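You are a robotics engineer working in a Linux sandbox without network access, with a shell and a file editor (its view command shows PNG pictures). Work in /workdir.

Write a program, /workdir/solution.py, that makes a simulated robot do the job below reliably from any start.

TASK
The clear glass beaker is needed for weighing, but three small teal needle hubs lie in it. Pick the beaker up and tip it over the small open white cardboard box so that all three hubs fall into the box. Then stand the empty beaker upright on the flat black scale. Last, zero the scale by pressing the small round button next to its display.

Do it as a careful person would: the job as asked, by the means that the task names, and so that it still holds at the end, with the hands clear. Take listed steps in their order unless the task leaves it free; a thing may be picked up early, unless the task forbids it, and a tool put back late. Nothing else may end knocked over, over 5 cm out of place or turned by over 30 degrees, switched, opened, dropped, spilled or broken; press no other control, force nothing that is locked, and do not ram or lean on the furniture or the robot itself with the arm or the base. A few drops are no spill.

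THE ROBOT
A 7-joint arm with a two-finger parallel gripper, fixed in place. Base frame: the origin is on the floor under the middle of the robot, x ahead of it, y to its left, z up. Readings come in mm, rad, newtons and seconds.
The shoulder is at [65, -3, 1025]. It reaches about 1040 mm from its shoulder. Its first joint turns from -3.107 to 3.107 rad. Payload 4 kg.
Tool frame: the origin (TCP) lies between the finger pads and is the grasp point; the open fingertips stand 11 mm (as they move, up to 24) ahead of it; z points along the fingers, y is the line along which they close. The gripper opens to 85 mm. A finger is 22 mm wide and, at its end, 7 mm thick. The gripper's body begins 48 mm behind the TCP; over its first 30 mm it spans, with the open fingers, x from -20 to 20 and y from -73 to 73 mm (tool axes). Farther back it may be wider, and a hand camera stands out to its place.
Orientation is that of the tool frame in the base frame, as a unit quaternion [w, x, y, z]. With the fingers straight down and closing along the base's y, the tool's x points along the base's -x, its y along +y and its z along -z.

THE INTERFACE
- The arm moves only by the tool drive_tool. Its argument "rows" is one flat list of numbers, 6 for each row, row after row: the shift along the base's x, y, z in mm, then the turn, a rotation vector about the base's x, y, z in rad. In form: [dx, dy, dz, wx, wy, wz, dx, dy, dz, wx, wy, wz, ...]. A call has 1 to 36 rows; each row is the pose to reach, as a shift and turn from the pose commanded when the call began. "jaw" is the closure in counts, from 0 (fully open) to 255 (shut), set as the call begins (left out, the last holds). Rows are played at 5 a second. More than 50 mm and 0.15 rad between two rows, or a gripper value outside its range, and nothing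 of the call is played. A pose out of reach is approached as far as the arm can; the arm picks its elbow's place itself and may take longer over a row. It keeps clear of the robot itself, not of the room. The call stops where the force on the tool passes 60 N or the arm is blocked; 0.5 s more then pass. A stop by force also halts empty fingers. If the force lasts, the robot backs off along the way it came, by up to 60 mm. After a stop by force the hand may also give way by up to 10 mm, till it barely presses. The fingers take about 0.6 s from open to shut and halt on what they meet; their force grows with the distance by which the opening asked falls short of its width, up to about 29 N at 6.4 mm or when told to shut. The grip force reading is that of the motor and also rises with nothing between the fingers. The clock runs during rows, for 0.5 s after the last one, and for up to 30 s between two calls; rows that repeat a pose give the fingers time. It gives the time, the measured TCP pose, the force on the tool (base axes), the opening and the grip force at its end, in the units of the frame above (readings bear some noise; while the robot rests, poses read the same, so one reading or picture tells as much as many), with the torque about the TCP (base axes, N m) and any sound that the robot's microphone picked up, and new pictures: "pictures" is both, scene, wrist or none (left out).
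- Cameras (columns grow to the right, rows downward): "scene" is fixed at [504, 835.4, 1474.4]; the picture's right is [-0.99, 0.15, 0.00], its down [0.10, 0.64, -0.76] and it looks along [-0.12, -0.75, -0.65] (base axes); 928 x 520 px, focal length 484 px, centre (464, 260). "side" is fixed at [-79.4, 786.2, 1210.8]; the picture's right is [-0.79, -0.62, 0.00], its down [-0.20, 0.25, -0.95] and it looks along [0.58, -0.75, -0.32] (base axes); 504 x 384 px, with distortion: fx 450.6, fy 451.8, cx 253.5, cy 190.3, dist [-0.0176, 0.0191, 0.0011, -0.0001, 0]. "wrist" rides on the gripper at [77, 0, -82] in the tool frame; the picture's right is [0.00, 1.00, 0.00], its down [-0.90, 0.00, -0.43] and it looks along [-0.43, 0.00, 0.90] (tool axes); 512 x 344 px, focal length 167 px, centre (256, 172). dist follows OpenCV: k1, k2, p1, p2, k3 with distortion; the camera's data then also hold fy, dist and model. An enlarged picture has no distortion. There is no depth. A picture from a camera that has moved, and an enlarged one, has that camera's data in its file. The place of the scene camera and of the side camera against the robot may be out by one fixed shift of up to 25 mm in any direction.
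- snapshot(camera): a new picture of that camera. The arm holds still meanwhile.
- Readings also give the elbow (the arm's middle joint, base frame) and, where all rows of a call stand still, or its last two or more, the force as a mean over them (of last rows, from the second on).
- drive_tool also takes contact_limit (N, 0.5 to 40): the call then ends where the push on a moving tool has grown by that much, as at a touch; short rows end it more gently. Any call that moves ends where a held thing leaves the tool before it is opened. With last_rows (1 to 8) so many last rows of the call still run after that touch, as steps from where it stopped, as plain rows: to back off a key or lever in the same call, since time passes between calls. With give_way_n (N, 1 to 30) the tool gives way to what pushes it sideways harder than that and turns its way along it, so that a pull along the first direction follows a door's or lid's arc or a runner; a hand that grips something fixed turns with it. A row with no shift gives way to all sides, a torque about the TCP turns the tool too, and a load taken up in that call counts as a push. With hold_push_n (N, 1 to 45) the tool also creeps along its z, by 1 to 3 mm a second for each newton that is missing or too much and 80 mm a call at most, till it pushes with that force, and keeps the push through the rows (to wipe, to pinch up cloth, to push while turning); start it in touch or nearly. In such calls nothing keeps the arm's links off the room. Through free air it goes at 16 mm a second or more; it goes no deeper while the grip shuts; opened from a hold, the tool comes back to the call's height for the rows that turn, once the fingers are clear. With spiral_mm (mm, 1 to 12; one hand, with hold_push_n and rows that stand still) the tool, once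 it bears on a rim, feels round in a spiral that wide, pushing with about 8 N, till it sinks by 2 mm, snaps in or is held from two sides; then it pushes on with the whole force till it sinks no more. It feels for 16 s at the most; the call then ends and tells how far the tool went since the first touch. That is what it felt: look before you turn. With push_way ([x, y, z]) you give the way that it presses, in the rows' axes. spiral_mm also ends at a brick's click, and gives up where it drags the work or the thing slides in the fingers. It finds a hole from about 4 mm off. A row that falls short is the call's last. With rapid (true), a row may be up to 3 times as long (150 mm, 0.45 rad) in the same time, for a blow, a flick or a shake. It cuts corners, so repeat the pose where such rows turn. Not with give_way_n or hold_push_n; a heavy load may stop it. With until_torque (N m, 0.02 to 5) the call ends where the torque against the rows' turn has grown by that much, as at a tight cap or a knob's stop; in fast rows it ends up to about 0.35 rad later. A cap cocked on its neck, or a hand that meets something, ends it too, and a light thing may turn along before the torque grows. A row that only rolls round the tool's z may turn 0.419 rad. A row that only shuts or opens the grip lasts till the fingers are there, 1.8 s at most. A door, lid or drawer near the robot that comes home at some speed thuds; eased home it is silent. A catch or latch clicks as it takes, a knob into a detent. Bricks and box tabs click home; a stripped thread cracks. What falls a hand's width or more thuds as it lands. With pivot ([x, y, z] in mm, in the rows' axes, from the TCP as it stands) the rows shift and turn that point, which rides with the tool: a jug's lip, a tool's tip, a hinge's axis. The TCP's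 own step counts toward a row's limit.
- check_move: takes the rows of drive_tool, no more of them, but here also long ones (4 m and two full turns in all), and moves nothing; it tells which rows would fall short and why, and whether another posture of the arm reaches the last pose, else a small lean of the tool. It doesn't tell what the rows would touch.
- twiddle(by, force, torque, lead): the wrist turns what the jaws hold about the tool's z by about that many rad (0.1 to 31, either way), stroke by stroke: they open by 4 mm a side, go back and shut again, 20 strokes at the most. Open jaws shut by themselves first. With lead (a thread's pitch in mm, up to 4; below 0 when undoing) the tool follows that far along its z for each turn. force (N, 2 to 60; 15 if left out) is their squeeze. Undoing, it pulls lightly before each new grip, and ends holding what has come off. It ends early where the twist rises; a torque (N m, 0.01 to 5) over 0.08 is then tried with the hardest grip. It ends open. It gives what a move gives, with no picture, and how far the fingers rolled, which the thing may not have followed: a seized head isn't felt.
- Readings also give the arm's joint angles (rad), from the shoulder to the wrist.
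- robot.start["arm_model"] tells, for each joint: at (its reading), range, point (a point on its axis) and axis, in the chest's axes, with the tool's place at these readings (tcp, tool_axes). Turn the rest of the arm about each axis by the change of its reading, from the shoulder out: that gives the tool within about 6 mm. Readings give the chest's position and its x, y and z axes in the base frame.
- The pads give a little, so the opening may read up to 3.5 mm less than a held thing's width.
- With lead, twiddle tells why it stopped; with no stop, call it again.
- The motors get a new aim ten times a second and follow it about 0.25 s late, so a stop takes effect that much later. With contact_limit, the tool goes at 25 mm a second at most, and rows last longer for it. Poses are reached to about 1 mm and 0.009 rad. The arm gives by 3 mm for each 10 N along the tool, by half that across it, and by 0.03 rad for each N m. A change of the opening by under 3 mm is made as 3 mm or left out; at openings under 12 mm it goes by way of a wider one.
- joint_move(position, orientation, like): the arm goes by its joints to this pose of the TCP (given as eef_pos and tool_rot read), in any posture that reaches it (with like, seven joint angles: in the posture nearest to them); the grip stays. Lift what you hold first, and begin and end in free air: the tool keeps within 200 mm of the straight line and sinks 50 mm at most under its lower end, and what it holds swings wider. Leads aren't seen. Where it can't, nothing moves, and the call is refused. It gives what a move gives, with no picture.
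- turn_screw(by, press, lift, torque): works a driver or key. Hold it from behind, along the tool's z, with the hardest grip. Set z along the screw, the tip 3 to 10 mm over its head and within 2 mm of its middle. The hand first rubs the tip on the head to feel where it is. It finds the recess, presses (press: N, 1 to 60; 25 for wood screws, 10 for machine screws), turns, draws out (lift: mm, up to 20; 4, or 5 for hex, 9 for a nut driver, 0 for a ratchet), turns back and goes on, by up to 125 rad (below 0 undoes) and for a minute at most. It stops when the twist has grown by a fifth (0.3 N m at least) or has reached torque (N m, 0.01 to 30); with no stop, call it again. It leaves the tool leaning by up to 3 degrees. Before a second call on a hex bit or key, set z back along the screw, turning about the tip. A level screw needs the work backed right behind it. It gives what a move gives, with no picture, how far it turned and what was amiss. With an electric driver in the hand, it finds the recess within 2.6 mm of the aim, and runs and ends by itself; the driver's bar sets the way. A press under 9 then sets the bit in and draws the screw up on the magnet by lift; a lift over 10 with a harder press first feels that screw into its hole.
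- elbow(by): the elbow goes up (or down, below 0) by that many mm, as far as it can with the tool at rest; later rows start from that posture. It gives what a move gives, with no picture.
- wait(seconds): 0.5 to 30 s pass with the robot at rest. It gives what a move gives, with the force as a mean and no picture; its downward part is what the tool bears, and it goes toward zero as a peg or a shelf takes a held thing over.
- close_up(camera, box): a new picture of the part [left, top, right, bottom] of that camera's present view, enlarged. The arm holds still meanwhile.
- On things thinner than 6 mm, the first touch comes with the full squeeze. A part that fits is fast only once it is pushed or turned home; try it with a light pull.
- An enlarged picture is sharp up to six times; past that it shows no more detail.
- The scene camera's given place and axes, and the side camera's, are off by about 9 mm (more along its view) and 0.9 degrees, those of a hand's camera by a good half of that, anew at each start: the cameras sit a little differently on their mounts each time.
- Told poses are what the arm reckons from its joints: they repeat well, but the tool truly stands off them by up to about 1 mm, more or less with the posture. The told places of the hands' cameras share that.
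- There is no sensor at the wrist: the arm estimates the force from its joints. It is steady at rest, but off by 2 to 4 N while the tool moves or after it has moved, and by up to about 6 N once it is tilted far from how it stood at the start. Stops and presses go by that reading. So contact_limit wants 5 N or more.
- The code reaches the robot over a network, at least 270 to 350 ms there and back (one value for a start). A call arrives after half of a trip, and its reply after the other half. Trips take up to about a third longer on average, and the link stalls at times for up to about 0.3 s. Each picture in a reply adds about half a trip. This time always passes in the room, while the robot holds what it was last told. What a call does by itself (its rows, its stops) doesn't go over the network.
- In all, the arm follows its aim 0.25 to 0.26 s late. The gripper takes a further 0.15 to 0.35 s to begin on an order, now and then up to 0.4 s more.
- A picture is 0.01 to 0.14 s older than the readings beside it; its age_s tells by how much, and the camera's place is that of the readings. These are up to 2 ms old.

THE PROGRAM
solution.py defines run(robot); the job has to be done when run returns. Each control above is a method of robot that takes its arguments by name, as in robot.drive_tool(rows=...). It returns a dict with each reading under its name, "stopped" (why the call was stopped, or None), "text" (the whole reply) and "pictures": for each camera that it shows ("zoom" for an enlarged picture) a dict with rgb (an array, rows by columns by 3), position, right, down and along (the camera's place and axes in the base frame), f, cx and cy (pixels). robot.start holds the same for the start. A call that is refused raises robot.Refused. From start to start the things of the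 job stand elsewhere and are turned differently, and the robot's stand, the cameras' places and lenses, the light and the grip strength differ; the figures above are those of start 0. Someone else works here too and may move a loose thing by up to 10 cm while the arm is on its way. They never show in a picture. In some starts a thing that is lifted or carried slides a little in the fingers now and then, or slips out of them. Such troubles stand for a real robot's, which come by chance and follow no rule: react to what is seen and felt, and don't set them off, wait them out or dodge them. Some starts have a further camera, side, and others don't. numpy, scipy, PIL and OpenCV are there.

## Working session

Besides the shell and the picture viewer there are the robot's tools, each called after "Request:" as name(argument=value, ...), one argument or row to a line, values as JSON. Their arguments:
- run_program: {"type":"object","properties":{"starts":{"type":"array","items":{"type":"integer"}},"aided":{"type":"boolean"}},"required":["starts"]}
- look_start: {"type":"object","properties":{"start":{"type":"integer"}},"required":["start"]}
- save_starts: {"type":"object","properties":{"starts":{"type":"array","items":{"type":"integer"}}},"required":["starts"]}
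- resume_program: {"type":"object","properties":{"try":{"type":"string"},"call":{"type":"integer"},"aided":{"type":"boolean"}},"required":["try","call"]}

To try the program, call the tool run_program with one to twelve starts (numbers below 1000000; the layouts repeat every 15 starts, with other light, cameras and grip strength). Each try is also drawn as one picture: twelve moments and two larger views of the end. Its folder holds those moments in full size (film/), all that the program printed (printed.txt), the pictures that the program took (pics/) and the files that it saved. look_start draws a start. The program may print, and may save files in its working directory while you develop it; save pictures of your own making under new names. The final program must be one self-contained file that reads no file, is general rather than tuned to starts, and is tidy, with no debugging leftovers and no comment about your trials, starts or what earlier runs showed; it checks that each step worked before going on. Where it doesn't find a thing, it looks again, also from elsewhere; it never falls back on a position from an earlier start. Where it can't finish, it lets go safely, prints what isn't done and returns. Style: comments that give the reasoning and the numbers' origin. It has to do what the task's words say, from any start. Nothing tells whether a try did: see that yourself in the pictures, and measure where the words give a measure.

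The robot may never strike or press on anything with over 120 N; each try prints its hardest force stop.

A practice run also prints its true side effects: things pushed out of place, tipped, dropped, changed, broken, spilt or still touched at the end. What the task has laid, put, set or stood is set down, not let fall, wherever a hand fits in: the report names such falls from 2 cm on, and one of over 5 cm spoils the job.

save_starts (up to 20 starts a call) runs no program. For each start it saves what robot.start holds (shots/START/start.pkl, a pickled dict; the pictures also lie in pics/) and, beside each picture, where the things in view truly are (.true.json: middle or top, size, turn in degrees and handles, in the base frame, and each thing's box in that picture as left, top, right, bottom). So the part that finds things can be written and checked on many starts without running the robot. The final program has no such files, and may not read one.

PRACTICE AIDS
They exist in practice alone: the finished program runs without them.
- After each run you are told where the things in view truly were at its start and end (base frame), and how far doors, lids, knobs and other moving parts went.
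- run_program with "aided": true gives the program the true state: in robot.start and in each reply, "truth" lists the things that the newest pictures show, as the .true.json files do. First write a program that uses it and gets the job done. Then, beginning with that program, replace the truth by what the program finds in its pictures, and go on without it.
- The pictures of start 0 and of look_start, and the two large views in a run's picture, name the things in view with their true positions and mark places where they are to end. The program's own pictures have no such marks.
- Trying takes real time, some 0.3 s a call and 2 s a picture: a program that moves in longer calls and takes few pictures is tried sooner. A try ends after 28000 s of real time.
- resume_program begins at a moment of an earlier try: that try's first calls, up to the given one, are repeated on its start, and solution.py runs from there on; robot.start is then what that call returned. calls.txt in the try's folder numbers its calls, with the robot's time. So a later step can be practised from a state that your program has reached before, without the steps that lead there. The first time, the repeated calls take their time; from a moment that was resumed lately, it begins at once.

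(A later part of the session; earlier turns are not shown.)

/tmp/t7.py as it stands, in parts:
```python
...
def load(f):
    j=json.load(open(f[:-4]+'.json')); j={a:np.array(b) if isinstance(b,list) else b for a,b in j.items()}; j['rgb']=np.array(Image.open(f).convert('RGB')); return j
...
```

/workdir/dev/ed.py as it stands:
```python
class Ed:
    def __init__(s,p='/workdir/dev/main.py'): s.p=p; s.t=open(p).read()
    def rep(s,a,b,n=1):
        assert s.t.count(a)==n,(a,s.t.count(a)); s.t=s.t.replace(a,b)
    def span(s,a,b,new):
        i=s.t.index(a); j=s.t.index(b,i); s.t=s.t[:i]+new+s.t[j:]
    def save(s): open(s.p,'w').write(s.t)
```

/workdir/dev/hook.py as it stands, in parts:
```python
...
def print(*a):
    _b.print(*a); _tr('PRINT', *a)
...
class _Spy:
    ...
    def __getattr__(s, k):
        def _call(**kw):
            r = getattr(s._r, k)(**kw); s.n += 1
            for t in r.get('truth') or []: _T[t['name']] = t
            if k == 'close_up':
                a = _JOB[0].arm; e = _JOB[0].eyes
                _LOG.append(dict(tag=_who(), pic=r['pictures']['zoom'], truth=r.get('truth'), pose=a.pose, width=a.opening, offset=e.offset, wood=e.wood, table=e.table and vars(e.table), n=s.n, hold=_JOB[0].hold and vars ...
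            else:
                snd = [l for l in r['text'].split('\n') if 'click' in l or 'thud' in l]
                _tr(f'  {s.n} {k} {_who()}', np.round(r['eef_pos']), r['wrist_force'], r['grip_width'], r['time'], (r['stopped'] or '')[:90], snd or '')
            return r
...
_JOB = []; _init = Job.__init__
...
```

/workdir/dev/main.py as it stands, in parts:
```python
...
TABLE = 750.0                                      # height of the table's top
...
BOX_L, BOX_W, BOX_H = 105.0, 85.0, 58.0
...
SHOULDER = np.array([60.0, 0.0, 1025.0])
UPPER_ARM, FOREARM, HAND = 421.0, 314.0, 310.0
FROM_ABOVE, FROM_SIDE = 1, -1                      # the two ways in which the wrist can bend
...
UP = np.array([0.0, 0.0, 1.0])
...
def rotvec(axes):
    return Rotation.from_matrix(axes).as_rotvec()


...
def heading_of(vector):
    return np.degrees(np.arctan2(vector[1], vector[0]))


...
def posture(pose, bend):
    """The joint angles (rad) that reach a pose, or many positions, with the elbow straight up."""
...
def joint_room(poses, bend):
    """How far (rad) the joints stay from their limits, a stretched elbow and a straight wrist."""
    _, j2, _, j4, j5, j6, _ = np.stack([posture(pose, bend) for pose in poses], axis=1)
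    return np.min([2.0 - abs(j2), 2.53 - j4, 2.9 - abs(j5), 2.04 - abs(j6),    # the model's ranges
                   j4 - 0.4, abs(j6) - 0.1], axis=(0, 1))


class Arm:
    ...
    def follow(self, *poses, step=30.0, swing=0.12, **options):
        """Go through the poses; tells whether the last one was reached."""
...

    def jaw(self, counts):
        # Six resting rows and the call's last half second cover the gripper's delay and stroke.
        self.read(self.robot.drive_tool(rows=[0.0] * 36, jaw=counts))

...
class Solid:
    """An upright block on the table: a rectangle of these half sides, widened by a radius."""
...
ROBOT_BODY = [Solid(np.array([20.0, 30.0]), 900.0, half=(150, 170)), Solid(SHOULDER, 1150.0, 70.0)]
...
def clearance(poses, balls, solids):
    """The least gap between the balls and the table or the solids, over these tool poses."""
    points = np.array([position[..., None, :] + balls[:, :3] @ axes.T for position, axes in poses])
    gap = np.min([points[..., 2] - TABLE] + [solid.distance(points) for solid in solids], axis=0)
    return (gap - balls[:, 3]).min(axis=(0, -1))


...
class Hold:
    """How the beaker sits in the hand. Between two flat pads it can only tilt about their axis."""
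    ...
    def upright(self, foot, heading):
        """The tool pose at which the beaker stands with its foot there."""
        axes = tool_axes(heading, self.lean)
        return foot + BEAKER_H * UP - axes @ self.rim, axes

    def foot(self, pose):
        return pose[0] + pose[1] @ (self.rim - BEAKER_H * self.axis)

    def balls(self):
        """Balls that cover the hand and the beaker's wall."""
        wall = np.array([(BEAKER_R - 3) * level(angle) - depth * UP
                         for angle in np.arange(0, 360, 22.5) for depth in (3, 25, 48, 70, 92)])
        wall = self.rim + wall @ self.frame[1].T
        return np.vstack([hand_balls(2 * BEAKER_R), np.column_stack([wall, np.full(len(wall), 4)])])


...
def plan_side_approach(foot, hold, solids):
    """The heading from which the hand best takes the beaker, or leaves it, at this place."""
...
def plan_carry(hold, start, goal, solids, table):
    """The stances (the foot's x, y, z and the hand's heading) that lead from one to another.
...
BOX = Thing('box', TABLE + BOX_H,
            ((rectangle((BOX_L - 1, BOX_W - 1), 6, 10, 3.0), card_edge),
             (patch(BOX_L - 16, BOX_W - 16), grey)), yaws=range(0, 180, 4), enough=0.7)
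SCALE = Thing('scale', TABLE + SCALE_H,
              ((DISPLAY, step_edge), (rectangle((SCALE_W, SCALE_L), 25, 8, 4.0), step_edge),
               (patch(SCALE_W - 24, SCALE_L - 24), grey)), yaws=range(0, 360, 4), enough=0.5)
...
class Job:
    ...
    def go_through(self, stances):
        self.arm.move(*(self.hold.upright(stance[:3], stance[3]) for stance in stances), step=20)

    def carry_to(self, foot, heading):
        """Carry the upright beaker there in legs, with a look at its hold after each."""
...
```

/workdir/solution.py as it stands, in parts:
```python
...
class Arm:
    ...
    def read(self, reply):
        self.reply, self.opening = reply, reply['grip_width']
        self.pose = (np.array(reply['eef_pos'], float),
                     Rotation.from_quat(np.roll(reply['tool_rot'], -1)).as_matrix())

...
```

```bash
cd /workdir && cat > /tmp/p5.py <<'E'
import sys; sys.path.insert(0,'/workdir/dev')
import pickle,cv2,numpy as np,time
from main import *
np.set_printoptions(suppress=True,precision=2,linewidth=200)
LOG=pickle.load(open('/workdir/runs/029_start424/log.pkl','rb'))
for k in (40,41,42):
    l=LOG[k]; print(l['tag'],l['pose'][0],heading_of(l['pose'][1][:,2]),l['hold'],posture(l['pose'],-1))
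l=LOG[40]; H=Hold(**l['hold']); table=Solid(**l['table'])
tall=[Solid(np.array([650,290.]),TABLE+170,75),Solid(np.array([500,250.]),TABLE+120,31),Solid(np.array([500,250.]),TABLE+151,17)]+ROBOT_BODY
box=Solid(np.array([733,-52.]),BOX.top,half=(BOX_L/2,BOX_W/2),yaw=-86)
pan=np.array([415,428,768.]); scale=Solid(np.array([415,410.]),SCALE.top,half=(85,110))
h2=plan_side_approach(pan,H,tall+[box,scale])
r=plan_carry(H,np.append(H.foot(l['pose']),heading_of(l['pose'][1][:,2])),np.append(pan+17*UP,h2),tall+[box],table)
for s in r:
    p=H.upright(s[:3],s[3]); print(s,p[0],posture(p,-1),round(joint_room([p],-1),2),round(clearance([p],H.balls(),tall+[box])))
E
python3 /tmp/p5.py
```

```text
empty_beaker/tip_over_box/teal_in_beaker [712.8  80.8 836.8] 10.795035874513164 {'rim': array([ 36.71,  -0.1 , -23.69]), 'lean': np.float64(62.32303575252192)} [ 0.08  0.89  0.    2.07  0.13 -0.91 -0.03]
stand_on_scale/carry_to/check_hold/held_rim [572.9  98.9 836.5] -19.962004792307205 {'rim': array([ 36.71,  -0.1 , -23.69]), 'lean': np.float64(62.32303575252192)} [ 0.65  0.88  0.    2.28 -0.99 -1.09 -0.01]
stand_on_scale/carry_to/check_hold/held_rim [448.6 123.3 837.3] -30.00648976523528 {'rim': array([ 36.71,  -0.1 , -23.69]), 'lean': np.float64(62.32303575252192)} [ 1.05  0.88  0.    2.34 -1.53 -1.09 -0.08]
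[709.04  80.23 785.3   10.8 ] [712.92  80.87 836.79] [ 0.08  0.89  0.    2.07  0.13 -0.91 -0.03] 0.46 34
[674.68  93.41 785.1    6.93] [678.59  93.78 836.59] [ 0.17  0.88  0.    2.18 -0.06 -1.    0.01] 0.35 34
[645. 100. 785.   0.] [648.93  99.9  836.49] [ 0.31  0.88  0.    2.24 -0.31 -1.07  0.01] 0.29 34
[620.   100.   785.    -6.67] [623.89  99.44 836.49] [ 0.42  0.88  0.    2.28 -0.54 -1.1  -0.01] 0.25 34
[595. 100. 785. -10.] [598.85  99.22 836.49] [ 0.5   0.88  0.    2.32 -0.66 -1.13 -0.04] 0.21 34
[570.   100.   785.   -13.33] [573.8   99.   836.49] [ 0.58  0.88  0.    2.35 -0.78 -1.15 -0.07] 0.18 34
[545.   100.   785.   -16.67] [548.73  98.78 836.49] [ 0.67  0.88  0.    2.38 -0.91 -1.16 -0.11] 0.15 31
[520.   100.   785.   -23.33] [523.57  98.35 836.49] [ 0.77  0.88  0.    2.35 -1.14 -1.12 -0.09] 0.18 28
[495.   100.   785.   -26.67] [498.46  98.15 836.49] [ 0.85  0.88  0.    2.36 -1.27 -1.11 -0.11] 0.17 32
[470.   108.33 785.   -30.  ] [473.35 106.28 836.49] [ 0.95  0.88  0.    2.34 -1.43 -1.1  -0.09] 0.19 34
[445. 125. 785. -30.] [448.35 122.95 836.49] [ 1.05  0.88  0.    2.34 -1.53 -1.09 -0.08] 0.19 34
[420.   150.   785.   -26.67] [423.46 148.15 836.49] [ 1.16  0.88  0.    2.35 -1.58 -1.08 -0.1 ] 0.18 34
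[403.33 175.   785.   -23.33] [406.9  173.35 836.49] [ 1.25  0.88  0.    2.35 -1.61 -1.08 -0.1 ] 0.18 34
[395.   200.   785.   -16.67] [398.73 198.78 836.49] [ 1.3   0.88  0.    2.38 -1.53 -1.09 -0.14] 0.15 34
[395.   225.   785.   -13.33] [398.8  224.   836.49] [ 1.33  0.88  0.    2.35 -1.51 -1.09 -0.1 ] 0.18 34
[395.   250.   785.    -6.67] [398.89 249.44 836.49] [ 1.34  0.88  0.    2.37 -1.4  -1.1  -0.13] 0.16 34
[395.   275.   785.    -3.33] [398.91 274.67 836.49] [ 1.35  0.88  0.    2.35 -1.37 -1.1  -0.09] 0.18 34
[395.   300.   785.     3.33] [398.93 300.13 836.49] [ 1.35  0.88  0.    2.37 -1.24 -1.12 -0.11] 0.16 34
[395.   325.   785.     6.67] [398.91 325.36 836.49] [ 1.35  0.88  0.    2.34 -1.2  -1.11 -0.08] 0.19 34
[395. 350. 785.  10.] [398.88 350.58 836.49] [ 1.35  0.88  0.    2.31 -1.15 -1.1  -0.04] 0.22 34
[395. 375. 785.  10.] [398.88 375.58 836.49] [ 1.36  0.88  0.    2.23 -1.21 -1.07  0.04] 0.3 34
[401.67 401.   785.    11.78] [405.53 401.7  836.49] [ 1.35  0.88  0.    2.17 -1.19 -1.05  0.1 ] 0.36 34
[415.   428.   785.    15.33] [418.81 428.94 836.49] [ 1.31  0.89  0.    2.12 -1.11 -1.02  0.14] 0.41 34
```

```bash
cd /workdir && cp dev/main.py solution.py && cat >> solution.py <<'E'


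def run(robot):
    r = robot.wait(seconds=0.5); robot.start = r
    print(r['text'])
    arm = Arm(robot); arm.bend = FROM_SIDE
    H = Hold(np.array([36.71, -0.1, -23.69]), 62.323)
    st = [(445, 125, -30), (420, 150, -26.67), (403.3, 175, -23.3), (395, 200, -16.7), (395, 225, -13.3), (395, 250, -6.7)]
    poses = [H.upright(np.array([x, y, 785.0]), h) for x, y, h in st]
    rows = [float(v) for p, a in poses for v in (*(p - arm.aim[0]), *rotvec(a @ arm.aim[1].T))]
    print(robot.check_move(rows=rows)['text'])
    print(arm.follow(*poses, step=20)); print(arm.reply['text'])
E
```

```text
(no output)
```

Request:
resume_program(
  try="029_start424",
  call=92,
  aided=true,
)

```text
start 424: the program ran to its end; ended at 245 s after 3 calls; force stops 0; side effects: beaker is still touched; picture: runs/030_start424/film.png
truly, at the start (base frame, mm): lab beaker middle [413.0, 3.0, 797.0], turned 76.0 degrees; needle box middle [733.0, -52.0, 779.0], turned -86.0 degrees; kitchen scale pan top [415.0, 428.0, 768.0], turned 0.0 degrees; kitchen scale tare button middle [470.0, 324.0, 769.0], slid to -0.0 (shut 0.0, open 2.0); alcohol bottle cap middle [500.0, 250.0, 893.0], turned 10.0 degrees
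truly, at the end (base frame, mm): lab beaker middle [433.0, 137.0, 832.0], turned 107.0 degrees; needle box middle [733.0, -52.0, 779.0], turned -86.0 degrees; kitchen scale pan top [415.0, 428.0, 768.0], turned 0.0 degrees; kitchen scale tare button middle [470.0, 324.0, 769.0], slid to -0.0 (shut 0.0, open 2.0); alcohol bottle middle [500.0, 250.0, 824.0], turned 10.0 degrees; alcohol bottle cap middle [500.0, 250.0, 893.0], turned 10.0 degrees; sharps bin middle [650.0, 290.0, 817.0], turned 20.0 degrees; kitchen scale middle [415.0, 410.0, 759.0], turned 0.0 degrees; sharps bin flap middle [636.0, 328.0, 898.0], turned to 150.0 degrees (shut 0.0, open 150.0); fishing line spool middle [815.0, 112.0, 760.0], turned 30.0 degrees; brown line middle [835.0, 63.0, 751.0]
truly, parts that move: kitchen scale tare button slides from 0 (shut) to 2 (open) mm: -0 at the start, -0 to -0 on the way, -0 at the end; sharps bin flap turns from 0 (shut) to 150 (open) degrees: 150 at the start, 150 to 150 on the way, 150 at the end
time: 242.7
eef_pos: [448.4, 123.2, 837.0]
tool_rot: [0.135, 0.827, -0.219, 0.5]
wrist_force: [-1.7, 3.1, 0.8]
mean force: [-1.64, 3.16, 0.76]
wrist_torque: [-0.06, 0.09, -0.33]
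grip_width: 67.3
finger_force: 41.5
joint angles: [1.812, 1.3, 1.159, 2.365, -1.08, 0.005, -0.586]
elbow: [-28.1, 397.1, 1132.1]
chest position: [-0.1, -0.2, 1024.8]
chest axes: [[1.0, 0.0, 0.0], [0.0, 1.0, 0.0], [0.0, 0.0, 1.0]]
would fall short: row 2, 3, 4, 5, 6 (row 2: the arm would meet the robot's body; short by 15.0 mm and 0.017 rad; another posture of the arm reaches the last pose)
False
time: 244.5
eef_pos: [433.5, 137.5, 836.4]
tool_rot: [0.122, 0.83, -0.21, 0.502]
wrist_force: [-0.4, 3.4, 1.9]
wrist_torque: [-0.05, 0.09, -0.37]
grip_width: 67.3
finger_force: 41.3
joint angles: [1.883, 1.311, 1.169, 2.379, -1.096, 0.026, -0.599]
elbow: [-56.9, 391.0, 1126.9]
out of reach, approached as far as the arm can: row 3 (row 3: the arm would meet the robot's body; short by 14.0 mm and 0.017 rad)
joints allow a turn about the tool's z of: [0.175, -6.283]
chest position: [-0.1, -0.2, 1024.8]
chest axes: [[1.0, 0.0, 0.0], [0.0, 1.0, 0.0], [0.0, 0.0, 1.0]]
```

```bash
cd /workdir && python3 - <<'E'
t=open('solution.py').read()
t=t.replace("""    r = robot.wait(seconds=0.5); robot.start = r
    print(r['text'])
""","""    r = robot.elbow(by=300); robot.start = r
    print(r['text']); print([k for k in r])
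    r = robot.elbow(by=300); robot.start = r
    print(r['text'])
""")
open('solution.py','w').write(t)
E
```

```text
(no output)
```

Request:
resume_program(
  try="029_start424",
  call=92,
  aided=true,
)

```text
start 424: the program ran to its end; ended at 246 s after 4 calls; force stops 0; side effects: beaker is still touched; picture: runs/031_start424/film.png
truly, at the start (base frame, mm): lab beaker middle [413.0, 3.0, 797.0], turned 76.0 degrees; needle box middle [733.0, -52.0, 779.0], turned -86.0 degrees; kitchen scale pan top [415.0, 428.0, 768.0], turned 0.0 degrees; kitchen scale tare button middle [470.0, 324.0, 769.0], slid to -0.0 (shut 0.0, open 2.0); alcohol bottle cap middle [500.0, 250.0, 893.0], turned 10.0 degrees
truly, at the end (base frame, mm): lab beaker middle [432.0, 137.0, 831.0], turned 107.0 degrees; needle box middle [733.0, -52.0, 779.0], turned -86.0 degrees; kitchen scale pan top [415.0, 428.0, 768.0], turned 0.0 degrees; kitchen scale tare button middle [470.0, 324.0, 769.0], slid to -0.0 (shut 0.0, open 2.0); alcohol bottle middle [500.0, 250.0, 824.0], turned 10.0 degrees; alcohol bottle cap middle [500.0, 250.0, 893.0], turned 10.0 degrees; sharps bin middle [650.0, 290.0, 817.0], turned 20.0 degrees; kitchen scale middle [415.0, 410.0, 759.0], turned 0.0 degrees; sharps bin flap middle [636.0, 328.0, 898.0], turned to 150.0 degrees (shut 0.0, open 150.0); fishing line spool middle [815.0, 112.0, 760.0], turned 30.0 degrees; brown line middle [835.0, 63.0, 751.0]
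truly, parts that move: kitchen scale tare button slides from 0 (shut) to 2 (open) mm: -0 at the start, -0 to -0 on the way, -0 at the end; sharps bin flap turns from 0 (shut) to 150 (open) degrees: 150 at the start, 150 to 150 on the way, 150 at the end
time: 242.5
eef_pos: [448.5, 123.3, 836.7]
tool_rot: [0.135, 0.827, -0.219, 0.499]
wrist_force: [-1.6, 3.1, 0.8]
wrist_torque: [-0.08, 0.09, -0.34]
grip_width: 67.3
finger_force: 41.6
joint angles: [1.812, 1.3, 1.159, 2.365, -1.08, 0.005, -0.586]
elbow: [-28.0, 397.1, 1132.0]
out of reach, approached as far as the arm can: row 1
chest position: [-0.1, -0.2, 1024.8]
chest axes: [[1.0, 0.0, 0.0], [0.0, 1.0, 0.0], [0.0, 0.0, 1.0]]
['stopped', 'text', 'time', 'eef_pos', 'tool_rot', 'wrist_force', 'wrist_torque', 'grip_width', 'finger_force', 'joint angles', 'elbow', 'out of reach, approached as far as the arm can', 'chest position', 'chest axes', 'truth', 'pictures']
time: 243.6
eef_pos: [448.5, 123.2, 836.7]
tool_rot: [0.135, 0.827, -0.219, 0.499]
wrist_force: [-1.6, 3.1, 0.7]
wrist_torque: [-0.1, 0.09, -0.33]
grip_width: 67.3
finger_force: 41.7
joint angles: [1.812, 1.3, 1.159, 2.365, -1.08, 0.005, -0.586]
elbow: [-28.0, 397.1, 1132.0]
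out of reach, approached as far as the arm can: row 1
chest position: [-0.1, -0.2, 1024.8]
chest axes: [[1.0, 0.0, 0.0], [0.0, 1.0, 0.0], [0.0, 0.0, 1.0]]
would fall short: row 2, 3, 4, 5, 6 (row 2: the arm would meet the robot's body; short by 15.0 mm and 0.017 rad; another posture of the arm reaches the last pose)
False
time: 245.4
eef_pos: [434.2, 137.0, 836.5]
tool_rot: [0.126, 0.828, -0.21, 0.504]
wrist_force: [-0.6, 1.7, -0.6]
wrist_torque: [-0.09, -0.05, -0.24]
grip_width: 67.7
finger_force: 41.2
joint angles: [1.894, 1.339, 1.19, 2.372, -1.093, 0.058, -0.606]
elbow: [-62.0, 392.0, 1116.1]
out of reach, approached as far as the arm can: row 3 (row 3: the arm would meet the robot's body; short by 15.0 mm and 0.017 rad)
joints allow a turn about the tool's z of: [0.175, -6.283]
chest position: [-0.1, -0.2, 1024.8]
chest axes: [[1.0, 0.0, 0.0], [0.0, 1.0, 0.0], [0.0, 0.0, 1.0]]
```

```bash
cd /workdir && python3 - <<'E'
t=open('dev/hook.py').read()
t=t.replace("r['grip_width'], r['time'], (r['stopped']","r['grip_width'], r['time'], 'J', ' '.join(f'{j:.2f}' for j in r['joint angles']), 'E', round(r['elbow'][2]), (r['stopped']")
open('dev/hook.py','w').write(t)
E
cat dev/main.py dev/hook.py > solution.py; grep -n "elbow" -r dev/*.py | head -20
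```

```text
dev/hook.py:30:                _tr(f'  {s.n} {k} {_who()}', np.round(r['eef_pos']), r['wrist_force'], r['grip_width'], r['time'], 'J', ' '.join(f'{j:.2f}' for j in r['joint angles']), 'E', round(r['elbow'][2]), (r['stopped'] or '')[:90], snd or '')
dev/main.py:30:# The arm, from its model: the shoulder and the lengths on to elbow, wrist and tool.
dev/main.py:112:    """The joint angles (rad) that reach a pose, or many positions, with the elbow straight up."""
dev/main.py:153:    """How far (rad) the joints stay from their limits, a stretched elbow and a straight wrist."""
dev/main_before_tidy.py:27:# The arm, from its model: the shoulder and the lengths on to elbow, wrist and tool.
dev/main_before_tidy.py:105:    """The joint angles (rad) that reach a pose with the elbow straight up."""
dev/main_before_tidy.py:146:    """How far (rad) the joints stay from their limits, a stretched elbow and a straight wrist."""
dev/main_before_tidy.py:348:            # The last joint ends at 3.05 rad; the elbow, leaning aside, adds about 0.25.
dev/main_v2.py:27:# The arm, from its model: the shoulder and the lengths on to elbow, wrist and tool.
dev/main_v2.py:105:    """The joint angles (rad) that reach a pose with the elbow straight up."""
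dev/main_v2.py:146:    """How far (rad) the joints stay from their limits, a stretched elbow and a straight wrist."""
dev/main_v2.py:350:            # The last joint ends at 3.05 rad; the elbow, leaning aside, adds about 0.25.
dev/main_v3.py:27:# The arm, from its model: the shoulder and the lengths on to elbow, wrist and tool.
dev/main_v3.py:106:    """The joint angles (rad) that reach a pose with the elbow straight up."""
dev/main_v3.py:147:    """How far (rad) the joints stay from their limits, a stretched elbow and a straight wrist."""
dev/main_v3.py:356:            # The last joint ends at 3.05 rad; the elbow, leaning aside, adds about 0.25.
dev/main_v4.py:27:# The arm, from its model: the shoulder and the lengths on to elbow, wrist and tool.
dev/main_v4.py:106:    """The joint angles (rad) that reach a pose with the elbow straight up."""
dev/main_v4.py:147:    """How far (rad) the joints stay from their limits, a stretched elbow and a straight wrist."""
dev/main_v4.py:356:            # The last joint ends at 3.05 rad; the elbow, leaning aside, adds about 0.25.
```

Request:
run_program(
  starts=[424,3,7],
  aided=true,
)

```text
start 424: the program ran to its end; ended at 197 s after 84 calls; force stops 0; side effects: none; picture: runs/032_start424/film.png
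truly, at the start (base frame, mm): lab beaker middle [413.0, 3.0, 797.0], turned 76.0 degrees; needle box middle [733.0, -52.0, 779.0], turned -86.0 degrees; kitchen scale pan top [415.0, 428.0, 768.0], turned 0.0 degrees; kitchen scale tare button middle [470.0, 324.0, 769.0], slid to -0.0 (shut 0.0, open 2.0); alcohol bottle cap middle [500.0, 250.0, 893.0], turned 10.0 degrees
truly, at the end (base frame, mm): lab beaker middle [417.0, 427.0, 815.0], turned 150.0 degrees; needle box middle [733.0, -52.0, 779.0], turned -86.0 degrees; kitchen scale pan top [415.0, 428.0, 768.0], turned 0.0 degrees; kitchen scale tare button middle [470.0, 324.0, 769.0], slid to -0.0 (shut 0.0, open 2.0); alcohol bottle cap middle [500.0, 250.0, 893.0], turned 10.0 degrees; alcohol bottle middle [500.0, 250.0, 824.0], turned 10.0 degrees; kitchen scale middle [415.0, 410.0, 759.0], turned 0.0 degrees; sharps bin flap middle [636.0, 328.0, 898.0], turned to 150.0 degrees (shut 0.0, open 150.0); sharps bin middle [650.0, 290.0, 817.0], turned 20.0 degrees
truly, parts that move: kitchen scale tare button slides from 0 (shut) to 2 (open) mm: -0 at the start, -0 to 1.4 on the way, -0 at the end; sharps bin flap turns from 0 (shut) to 150 (open) degrees: 150 at the start, 150 to 150 on the way, 150 at the end
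Done: empty the beaker
Done: get all three hubs into the box
Done: stand the beaker on the scale
Done: zero the scale

start 3: the program ran to its end; ended at 188 s after 84 calls; force stops 0; side effects: none; picture: runs/032_start3/film.png
truly, at the start (base frame, mm): lab beaker middle [577.0, -69.0, 797.0], turned -69.0 degrees; needle box middle [547.0, 64.0, 779.0], turned -120.0 degrees; kitchen scale pan top [465.0, 428.0, 768.0], turned 0.0 degrees; kitchen scale tare button middle [520.0, 324.0, 769.0], slid to -0.0 (shut 0.0, open 2.0)
truly, at the end (base frame, mm): lab beaker middle [468.0, 431.0, 815.0], turned -99.0 degrees; needle box middle [547.0, 64.0, 779.0], turned -120.0 degrees; kitchen scale pan top [465.0, 428.0, 768.0], turned 0.0 degrees; kitchen scale tare button middle [520.0, 324.0, 769.0], slid to -0.0 (shut 0.0, open 2.0); alcohol bottle cap middle [550.0, 250.0, 893.0], turned 10.0 degrees; alcohol bottle middle [550.0, 250.0, 824.0], turned 10.0 degrees; kitchen scale middle [465.0, 410.0, 759.0], turned 0.0 degrees; sharps bin flap middle [686.0, 328.0, 898.0], turned to 150.0 degrees (shut 0.0, open 150.0); sharps bin middle [700.0, 290.0, 817.0], turned 20.0 degrees
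truly, parts that move: kitchen scale tare button slides from 0 (shut) to 2 (open) mm: -0 at the start, -0 to 1.1 on the way, -0 at the end; sharps bin flap turns from 0 (shut) to 150 (open) degrees: 150 at the start, 150 to 150 on the way, 150 at the end
Done: empty the beaker
Done: get all three hubs into the box
Done: stand the beaker on the scale
Done: zero the scale

start 7: the program ran to its end; ended at 193 s after 86 calls; force stops 0; side effects: none; picture: runs/032_start7/film.png
truly, at the start (base frame, mm): lab beaker middle [485.0, -144.0, 797.0], turned 151.0 degrees; needle box middle [665.0, -63.0, 779.0], turned 162.0 degrees; kitchen scale pan top [465.0, 378.0, 768.0], turned 0.0 degrees; kitchen scale tare button middle [520.0, 274.0, 769.0], slid to -0.0 (shut 0.0, open 2.0); alcohol bottle cap middle [550.0, 200.0, 893.0], turned 10.0 degrees; alcohol bottle middle [550.0, 200.0, 824.0], turned 10.0 degrees
truly, at the end (base frame, mm): lab beaker middle [470.0, 381.0, 815.0], turned -133.0 degrees; needle box middle [665.0, -63.0, 779.0], turned 163.0 degrees; kitchen scale pan top [465.0, 378.0, 768.0], turned 0.0 degrees; kitchen scale tare button middle [520.0, 274.0, 769.0], slid to -0.0 (shut 0.0, open 2.0); alcohol bottle cap middle [550.0, 200.0, 893.0], turned 10.0 degrees; alcohol bottle middle [550.0, 200.0, 824.0], turned 10.0 degrees; kitchen scale middle [465.0, 360.0, 759.0], turned 0.0 degrees; sharps bin flap middle [686.0, 278.0, 898.0], turned to 150.0 degrees (shut 0.0, open 150.0); sharps bin middle [700.0, 240.0, 817.0], turned 20.0 degrees
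truly, parts that move: kitchen scale tare button slides from 0 (shut) to 2 (open) mm: -0 at the start, -0 to 1.2 on the way, -0 at the end; sharps bin flap turns from 0 (shut) to 150 (open) degrees: 150 at the start, 150 to 150 on the way, 150 at the end
Done: empty the beaker
Done: get all three hubs into the box
Done: stand the beaker on the scale
Done: zero the scale
```

```bash
cd /workdir && for s in 424 3 7; do echo == $s; grep -E "^  [0-9]+ .*(pick_up|empty_beaker|stand_on_scale)" runs/032_start$s/trace.txt | sed -E 's/^ +([0-9]+) (\w+) ([^ ]*\/)?([^ \/]+) (\[[^]]*\]) \[.*\] [0-9.]+ [0-9.]+ J/\1 \4 \5 J/' | cut -c1-95; done
```

```text
== 424
21 joint_move [ 722.  156. 1030.] J 0.21 0.51 -0.02 2.01 -0.01 -0.60 0.01 E 1392  
22 travel [ 371.   73. 1030.] J 1.33 0.48 0.30 2.11 -2.26 -1.45 0.56 E 1397  
23 reach_for_beaker [372.  74. 914.] J 1.32 0.79 0.29 2.16 -2.27 -1.19 0.31 E 1320  
25 reach_for_beaker [372.  72. 839.] J 1.31 1.00 0.28 2.13 -2.26 -1.05 0.18 E 1251  
27 reach_for_beaker [411.   8. 800.] J 1.20 1.14 0.38 2.21 -2.04 -0.83 0.01 E 1199  
29 jaw [410.   8. 800.] J 1.20 1.14 0.38 2.21 -2.04 -0.83 0.01 E 1199  
31 go_through [411.   6. 835.] J 1.20 1.03 0.40 2.25 -2.04 -0.87 0.07 E 1239  
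33 go_through [542.  77. 835.] J 1.18 1.08 0.56 2.27 -1.22 -0.78 -0.30 E 1218  
35 go_through [670.  76. 834.] J 0.59 1.11 0.63 2.25 0.06 -1.33 -0.59 E 1208  
37 go_through [705.  79. 834.] J 0.54 1.11 0.66 2.14 0.18 -1.28 -0.61 E 1207  
40 tip_over_box [730.  26. 866.] J 0.17 0.94 0.35 2.07 0.33 -1.15 -1.29 E 1271  
43 tip_over_box [751. -26. 872.] J -0.34 0.93 -0.20 1.97 0.40 -0.93 -2.44 E 1277  
44 tip_over_box [749. -38. 876.] J -0.44 0.94 -0.30 1.96 0.41 -0.89 -2.67 E 1273  
45 tip_over_box [749. -38. 876.] J -0.44 0.94 -0.30 1.96 0.41 -0.89 -2.67 E 1273  
46 tip_over_box [738.  25. 866.] J 0.17 0.93 0.35 2.05 0.34 -1.11 -1.31 E 1273  
48 right_beaker [710.  80. 832.] J 0.54 1.04 0.67 2.10 0.28 -1.12 -0.64 E 1232  
51 go_through [570.  74. 832.] J 1.07 1.04 0.65 2.35 -0.68 -0.79 -0.57 E 1234  
53 go_through [444. 124. 832.] J 1.66 1.09 0.86 2.37 -1.53 -0.34 -0.14 E 1214  
55 go_through [396. 250. 832.] J 1.87 1.06 0.70 2.23 -1.87 -0.55 0.16 E 1226  
57 go_through [400. 274. 833.] J 1.90 1.08 0.74 2.26 -1.66 -0.50 0.01 E 1220  
59 go_through [402. 300. 837.] J 1.86 1.09 0.64 2.33 -1.28 -0.67 -0.33 E 1217  
61 go_through [421. 430. 837.] J 1.80 1.08 0.64 2.14 -1.01 -0.69 -0.29 E 1220  
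64 stand_on_scale [420. 430. 837.] J 1.80 1.08 0.64 2.14 -1.02 -0.69 -0.29 E 1220  
65 set_down [421. 430. 823.] J 1.78 1.11 0.62 2.13 -1.01 -0.70 -0.32 E 1207 stopped in row 8: t
66 jaw [420. 430. 823.] J 1.79 1.11 0.62 2.13 -1.02 -0.70 -0.31 E 1207  
67 set_down [348. 410. 863.] J 1.91 0.95 0.52 2.25 -1.26 -0.80 -0.12 E 1267  
== 3
21 joint_move [ 716. -180. 1030.] J -0.27 0.51 0.01 2.01 0.01 -0.60 -0.02 E 1392  
22 travel [ 525. -128. 1030.] J -1.17 0.62 -0.38 1.85 2.04 -1.22 -0.79 E 1368  
23 reach_for_beaker [ 526. -128.  914.] J -1.16 0.88 -0.37 1.90 2.01 -1.08 -0.51 E 1296  
25 reach_for_beaker [ 526. -129.  839.] J -1.15 1.06 -0.36 1.87 2.00 -1.00 -0.36 E 1233  
27 reach_for_beaker [575. -73. 799.] J -1.03 1.17 -0.42 1.86 1.83 -0.86 -0.25 E 1190  
29 jaw [575. -74. 799.] J -1.03 1.17 -0.42 1.86 1.83 -0.86 -0.25 E 1191  
31 go_through [575. -74. 834.] J -1.03 1.08 -0.43 1.89 1.84 -0.88 -0.31 E 1224  
33 go_through [652. -22. 834.] J -0.84 1.13 -0.46 1.69 1.87 -0.85 -0.48 E 1206  
36 tip_over_box [616.  24. 864.] J -0.94 1.10 -0.67 1.89 1.81 -0.66 0.59 E 1220  
39 tip_over_box [576.  63. 875.] J -1.09 1.22 -0.97 2.07 1.71 -0.34 2.31 E 1173  
40 tip_over_box [572.  66. 877.] J -1.11 1.23 -1.00 2.08 1.70 -0.31 2.46 E 1169  
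41 tip_over_box [572.  66. 877.] J -1.11 1.23 -1.00 2.08 1.70 -0.31 2.46 E 1169  
42 tip_over_box [616.  24. 864.] J -0.94 1.09 -0.66 1.89 1.81 -0.66 0.59 E 1221  
44 right_beaker [652. -22. 834.] J -0.83 1.13 -0.45 1.68 1.87 -0.87 -0.48 E 1207  
47 go_through [543. -78. 835.] J -1.00 1.09 -0.34 1.74 2.12 -1.09 -0.47 E 1221  
49 go_through [427.  -3. 834.] J -1.15 1.06 -0.39 2.18 2.04 -0.89 -0.11 E 1234  
51 go_through [435. 122. 834.] J -0.96 1.16 -0.58 2.35 1.55 -0.67 0.28 E 1198  
53 go_through [428. 246. 834.] J -0.64 1.20 -0.69 2.29 1.38 -0.59 0.33 E 1182  
55 go_through [420. 271. 835.] J -0.58 1.20 -0.72 2.26 1.40 -0.56 0.30 E 1179  
57 go_through [419. 296. 834.] J -0.50 1.21 -0.72 2.27 1.26 -0.59 0.39 E 1178  
59 go_through [467. 414. 834.] J 0.30 1.28 -0.81 2.31 -0.17 -1.58 0.76 E 1150  
61 go_through [463. 428. 834.] J 0.60 1.32 -0.92 2.08 -0.70 -1.86 0.62 E 1134  
64 stand_on_scale [464. 428. 834.] J 0.60 1.32 -0.92 2.08 -0.70 -1.86 0.62 E 1134  
65 set_down [464. 428. 818.] J 0.67 1.28 -0.79 2.07 -0.73 -1.78 0.50 E 1149 stopped in row 9: t
66 jaw [464. 428. 818.] J 0.67 1.28 -0.79 2.07 -0.73 -1.78 0.50 E 1149  
67 set_down [391. 407. 858.] J 0.92 1.09 -0.67 2.23 -1.03 -1.75 0.25 E 1223  
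== 7
21 joint_move [ 730. -118. 1030.] J -0.17 0.51 0.00 2.01 0.01 -0.61 -0.01 E 1391  
22 travel [ 454.  -68. 1030.] J 0.86 0.46 0.33 2.14 -2.00 -1.25 0.61 E 1401  
23 reach_for_beaker [455. -68. 914.] J 0.83 0.78 0.30 2.20 -1.93 -1.07 0.27 E 1323  
25 reach_for_beaker [453. -69. 839.] J 0.83 1.00 0.29 2.17 -1.89 -0.99 0.07 E 1251  
27 reach_for_beaker [ 480. -139.  799.] J 0.69 1.13 0.38 2.16 -1.64 -0.87 -0.10 E 1200  
29 jaw [ 481. -138.  799.] J 0.69 1.13 0.38 2.16 -1.64 -0.87 -0.10 E 1201  
31 go_through [ 480. -138.  834.] J 0.69 1.03 0.40 2.20 -1.66 -0.88 -0.02 E 1239  
33 go_through [542.   2. 835.] J 0.84 1.06 0.36 2.41 -0.95 -1.08 -0.44 E 1229  
35 go_through [661.  74. 835.] J 0.61 1.05 0.47 2.26 -0.22 -1.21 -0.45 E 1230  
37 go_through [677.  69. 834.] J 0.64 1.05 0.47 2.19 -0.31 -1.11 -0.43 E 1231  
40 tip_over_box [684.  11. 864.] J 0.25 0.91 0.17 2.22 -0.20 -1.17 -1.09 E 1282  
43 tip_over_box [686. -46. 875.] J -0.30 0.92 -0.34 2.21 -0.12 -1.21 -2.20 E 1281  
44 tip_over_box [685. -51. 877.] J -0.35 0.92 -0.39 2.21 -0.10 -1.19 -2.29 E 1281  
45 tip_over_box [684. -51. 877.] J -0.35 0.92 -0.39 2.22 -0.10 -1.20 -2.29 E 1281  
46 tip_over_box [685.  11. 864.] J 0.26 0.92 0.18 2.22 -0.20 -1.18 -1.11 E 1280  
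48 right_beaker [676.  69. 834.] J 0.65 1.05 0.48 2.19 -0.32 -1.10 -0.44 E 1231  
51 go_through [567.  81. 835.] J 0.11 1.12 0.63 2.32 0.96 -1.79 -0.16 E 1206  
53 go_through [443. 147. 834.] J -0.02 1.08 0.53 2.29 1.54 -1.69 0.14 E 1221  
55 go_through [420. 196. 835.] J 0.08 1.06 0.49 2.26 1.57 -1.65 0.13 E 1228  
57 go_through [419. 221. 835.] J 0.14 1.06 0.47 2.28 1.51 -1.63 0.11 E 1230  
59 go_through [419. 244. 835.] J 0.23 1.00 0.47 2.30 1.44 -1.57 0.06 E 1248  
61 go_through [483. 361. 835.] J 0.67 0.97 0.18 2.39 0.34 -1.41 -0.08 E 1262  
63 go_through [462. 379. 834.] J 1.12 1.02 -0.16 2.13 -1.09 -1.36 0.07 E 1246  
66 stand_on_scale [463. 379. 834.] J 1.12 1.02 -0.16 2.13 -1.09 -1.36 0.07 E 1247  
67 set_down [463. 379. 818.] J 1.13 1.06 -0.15 2.11 -1.07 -1.37 0.04 E 1230 stopped in row 9: t
68 jaw [463. 379. 818.] J 1.13 1.06 -0.15 2.11 -1.07 -1.37 0.04 E 1230  
69 set_down [388. 368. 858.] J 1.27 0.96 -0.24 2.23 -1.28 -1.43 0.02 E 1267  
```

```bash
cd /workdir && python3 - <<'E'
import sys; sys.path.insert(0,'dev')
from ed import Ed
e=Ed()
e.rep('''    def jaw(self, counts):
''','''    def lift_elbow(self):
        """On a long way the elbow drifts aside and down; the plans have it straight up."""
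        top = SHOULDER[2] + UPPER_ARM * np.cos(posture(self.aim, self.bend)[1])
        if top - self.reply['elbow'][2] > 25:      # a drift of about 25 degrees
            self.read(self.robot.elbow(by=float(top - self.reply['elbow'][2])))

    def jaw(self, counts):
''')
e.rep('''for stance in stances), step=20)
''','''for stance in stances), step=20)
        self.arm.lift_elbow()
''')
e.save()
t=open('dev/hook.py').read()
t=t.replace("'E', round(r['elbow'][2]),","'E', round(r['elbow'][2]), 'was', _JOB[0].arm.pose[0] - _JOB[0].arm.aim[0],")
open('dev/hook.py','w').write(t)
E
cat dev/main.py dev/hook.py > solution.py
cat > dev/joints.sh <<'E'
#!/bin/bash
for d in /workdir/runs/$1_start*; do echo == $d; grep -E "^  [0-9]+ .*(pick_up|empty_beaker|stand_on_scale)" $d/trace.txt | sed -E 's/^ +([0-9]+) (\w+) ([^ ]*\/)?([^ \/]+) (\[[^]]*\]) \[[^]]*\] [0-9.]+ ([0-9.]+) J/\1 \4 \5 \6 J/' | cut -c1-125; done
E
```

```text
(no output)
```

Request:
run_program(
  starts=[424,3],
  aided=true,
)

```text
start 424: the program ran to its end; ended at 199 s after 85 calls; force stops 0; side effects: none; picture: runs/033_start424/film.png
truly, at the start (base frame, mm): lab beaker middle [413.0, 3.0, 797.0], turned 76.0 degrees; needle box middle [733.0, -52.0, 779.0], turned -86.0 degrees; kitchen scale pan top [415.0, 428.0, 768.0], turned 0.0 degrees; kitchen scale tare button middle [470.0, 324.0, 769.0], slid to -0.0 (shut 0.0, open 2.0); alcohol bottle cap middle [500.0, 250.0, 893.0], turned 10.0 degrees
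truly, at the end (base frame, mm): lab beaker middle [417.0, 428.0, 815.0], turned 151.0 degrees; needle box middle [733.0, -52.0, 779.0], turned -86.0 degrees; kitchen scale pan top [415.0, 428.0, 768.0], turned 0.0 degrees; kitchen scale tare button middle [470.0, 324.0, 769.0], slid to -0.0 (shut 0.0, open 2.0); alcohol bottle cap middle [500.0, 250.0, 893.0], turned 10.0 degrees; alcohol bottle middle [500.0, 250.0, 824.0], turned 10.0 degrees; kitchen scale middle [415.0, 410.0, 759.0], turned 0.0 degrees; sharps bin flap middle [636.0, 328.0, 898.0], turned to 150.0 degrees (shut 0.0, open 150.0); sharps bin middle [650.0, 290.0, 817.0], turned 20.0 degrees
truly, parts that move: kitchen scale tare button slides from 0 (shut) to 2 (open) mm: -0 at the start, -0 to 1.5 on the way, -0 at the end; sharps bin flap turns from 0 (shut) to 150 (open) degrees: 150 at the start, 150 to 150 on the way, 150 at the end
Done: empty the beaker
Done: get all three hubs into the box
Done: stand the beaker on the scale
Done: zero the scale

start 3: the program ran to its end; ended at 195 s after 86 calls; force stops 0; side effects: none; picture: runs/033_start3/film.png
truly, at the start (base frame, mm): lab beaker middle [577.0, -69.0, 797.0], turned -69.0 degrees; needle box middle [547.0, 64.0, 779.0], turned -120.0 degrees; kitchen scale pan top [465.0, 428.0, 768.0], turned 0.0 degrees; kitchen scale tare button middle [520.0, 324.0, 769.0], slid to -0.0 (shut 0.0, open 2.0)
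truly, at the end (base frame, mm): lab beaker middle [469.0, 432.0, 815.0], turned -100.0 degrees; needle box middle [547.0, 64.0, 779.0], turned -120.0 degrees; kitchen scale pan top [465.0, 428.0, 768.0], turned 0.0 degrees; kitchen scale tare button middle [520.0, 324.0, 769.0], slid to -0.0 (shut 0.0, open 2.0); alcohol bottle cap middle [550.0, 250.0, 893.0], turned 10.0 degrees; alcohol bottle middle [550.0, 250.0, 824.0], turned 10.0 degrees; kitchen scale middle [465.0, 410.0, 759.0], turned 0.0 degrees; sharps bin flap middle [686.0, 328.0, 898.0], turned to 150.0 degrees (shut 0.0, open 150.0); sharps bin middle [700.0, 290.0, 817.0], turned 20.0 degrees
truly, parts that move: kitchen scale tare button slides from 0 (shut) to 2 (open) mm: -0 at the start, -0 to 1.2 on the way, -0 at the end; sharps bin flap turns from 0 (shut) to 150 (open) degrees: 150 at the start, 150 to 150 on the way, 150 at the end
Done: empty the beaker
Done: get all three hubs into the box
Done: stand the beaker on the scale
Done: zero the scale
```

```bash
cd /workdir && bash dev/joints.sh 033 | grep -v -E "reach_for|jaw|joint_move|travel"
```

```text
== /workdir/runs/033_start3
31 go_through [575. -74. 835.] 87.9 J -1.03 1.08 -0.43 1.89 1.84 -0.88 -0.31 E 1225 was [-0.5 -0.1  0.2]  
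33 go_through [652. -22. 834.] 93.2 J -0.84 1.13 -0.46 1.68 1.87 -0.86 -0.47 E 1205 was [-0.5  0.1  0.7]  
34 lift_elbow [652. -21. 834.] 94.8 J -0.67 1.07 -0.18 1.70 1.70 -1.07 -0.42 E 1227 was [-0.3 -0.4 -0.7]  
37 tip_over_box [615.  24. 864.] 99.3 J -0.68 0.97 -0.26 1.90 1.61 -0.99 0.65 E 1263 was [ 0.1  0.2 -0.1]  
40 tip_over_box [576.  64. 876.] 108.7 J -0.66 0.92 -0.28 2.08 1.49 -0.99 2.33 E 1283 was [-0.8  0.3  0.4]  
41 tip_over_box [571.  66. 877.] 110.1 J -0.66 0.91 -0.27 2.10 1.47 -0.99 2.49 E 1285 was [-0.2  0.2  0.3]  
42 tip_over_box [571.  66. 877.] 112.0 J -0.66 0.91 -0.27 2.10 1.47 -0.99 2.48 E 1285 was [-0.1 -0.6  0.3]  
43 tip_over_box [616.  24. 864.] 116.9 J -0.68 0.97 -0.27 1.90 1.61 -0.99 0.66 E 1263 was [-0.1 -0.6  0.3]  
45 right_beaker [652. -21. 834.] 120.9 J -0.67 1.07 -0.19 1.70 1.70 -1.06 -0.42 E 1228 was [-0.4  0.2 -0.3]  
48 go_through [543. -78. 835.] 127.0 J -0.84 1.05 -0.09 1.74 1.97 -1.26 -0.37 E 1235 was [ 0.1  0.6 -0.1]  
50 go_through [426.  -3. 834.] 130.8 J -0.93 1.00 -0.09 2.19 1.92 -1.13 0.03 E 1252 was [-0.4  0.2  0.9]  
52 go_through [418. 122. 835.] 134.7 J -0.72 1.03 -0.24 2.31 1.72 -0.98 0.16 E 1241 was [-0.7  0.3 -0.1]  
54 go_through [419. 246. 834.] 138.4 J -0.42 1.06 -0.38 2.27 1.51 -0.89 0.18 E 1231 was [-0.3  0.2  0.5]  
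56 go_through [419. 269. 834.] 140.7 J -0.35 1.02 -0.41 2.29 1.39 -0.84 0.20 E 1246 was [ 0.1  0.1 -0.7]  
58 go_through [418. 294. 834.] 142.8 J -0.27 1.04 -0.43 2.33 1.17 -0.88 0.34 E 1240 was [-0.3 -0.  -0.4]  
60 go_through [467. 415. 834.] 146.6 J 0.37 1.22 -0.69 2.32 -0.16 -1.57 0.62 E 1175 was [-0.2  0.2 -0.3]  
61 lift_elbow [467. 415. 834.] 148.7 J 0.73 1.04 -0.21 2.33 -0.19 -1.48 0.14 E 1238 was [-0.4  0.  -0.6]  
63 go_through [464. 427. 834.] 151.3 J 0.96 1.05 -0.36 2.09 -0.91 -1.45 0.23 E 1235 was [-0.4  0.2 -0.2]  
66 stand_on_scale [464. 428. 835.] 153.5 J 0.96 1.05 -0.36 2.09 -0.91 -1.45 0.23 E 1235 was [-0.1 -1.1 -0.2]  
67 set_down [464. 429. 818.] 156.2 J 0.97 1.10 -0.34 2.08 -0.89 -1.47 0.20 E 1219 was [-0.1 -0.6  0.2] stopped in row 9: the 
69 set_down [392. 407. 858.] 160.6 J 1.08 1.01 -0.44 2.23 -1.07 -1.58 0.14 E 1252 was [ 0.   0.  -0.1]  
== /workdir/runs/033_start424
31 go_through [411.   6. 835.] 90.7 J 1.21 1.03 0.41 2.25 -2.04 -0.86 0.07 E 1237 was [-0.4  0.   0.2]  
33 go_through [542.  77. 834.] 97.0 J 1.18 1.08 0.55 2.27 -1.22 -0.79 -0.30 E 1219 was [-0.1 -0.8  0.5]  
34 lift_elbow [542.  77. 834.] 98.7 J 0.93 1.01 0.22 2.26 -1.25 -1.08 -0.17 E 1248 was [ 0.5  0.2 -0.1]  
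36 go_through [671.  75. 834.] 102.6 J 0.43 1.04 0.41 2.25 0.04 -1.31 -0.37 E 1237 was [ 0.3 -0.3 -0.1]  
38 go_through [709.  81. 836.] 104.7 J 0.38 0.98 0.42 2.11 0.20 -1.12 -0.38 E 1256 was [ 0.  -0.9 -0.2]  
41 tip_over_box [739.  25. 867.] 109.3 J -0.02 0.91 0.08 2.03 0.31 -1.04 -1.09 E 1282 was [-0.2  0.3 -0.1]  
44 tip_over_box [752. -28. 871.] 118.7 J -0.52 0.99 -0.47 1.96 0.32 -0.85 -2.18 E 1257 was [0.4 0.4 0.1]  
45 tip_over_box [751. -37. 873.] 120.5 J -0.60 1.02 -0.56 1.95 0.31 -0.81 -2.31 E 1248 was [-0.5  0.1 -0.4]  
46 tip_over_box [751. -36. 873.] 122.3 J -0.60 1.02 -0.56 1.95 0.31 -0.82 -2.31 E 1248 was [-0.2 -0.9  0.3]  
47 tip_over_box [739.  25. 866.] 127.4 J -0.01 0.91 0.09 2.03 0.30 -1.04 -1.10 E 1282 was [-0.3 -0.5 -0.1]  
49 right_beaker [710.  81. 836.] 131.6 J 0.38 0.98 0.42 2.11 0.20 -1.11 -0.39 E 1257 was [ 0.1  0.5 -0.5]  
52 go_through [570.  75. 836.] 137.9 J 0.94 0.96 0.38 2.25 -1.08 -0.90 -0.20 E 1262 was [ 0.2  0.7 -0.3]  
54 go_through [449. 122. 838.] 141.8 J 1.25 0.92 0.26 2.34 -1.54 -0.93 -0.12 E 1278 was [-0.   0.2  0.1]  
56 go_through [399. 248. 838.] 145.6 J 1.46 0.91 0.15 2.17 -1.76 -1.03 0.09 E 1283 was [-0.6 -0.1  0. ]  
58 go_through [402. 273. 841.] 147.8 J 1.49 0.94 0.15 2.14 -1.74 -1.07 0.09 E 1271 was [-0.4 -0.1  0. ]  
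60 go_through [401. 299. 840.] 149.9 J 1.52 0.94 0.16 2.16 -1.63 -1.05 0.06 E 1271 was [0.4 0.2 0.4]  
62 go_through [420. 430. 841.] 153.8 J 1.48 0.95 0.20 2.13 -1.09 -1.00 -0.02 E 1270 was [-0.3  0.4 -0.5]  
65 stand_on_scale [419. 430. 841.] 156.1 J 1.48 0.95 0.20 2.13 -1.09 -1.00 -0.01 E 1270 was [-0.2 -0.1 -0.1]  
66 set_down [420. 429. 824.] 158.8 J 1.48 0.99 0.20 2.12 -1.08 -1.01 -0.05 E 1254 was [-0.6  0.  -0.2] stopped in row 10: the
68 set_down [347. 410. 864.] 163.4 J 1.64 0.87 0.14 2.24 -1.28 -1.06 0.01 E 1296 was [0. 0. 0.]  
```

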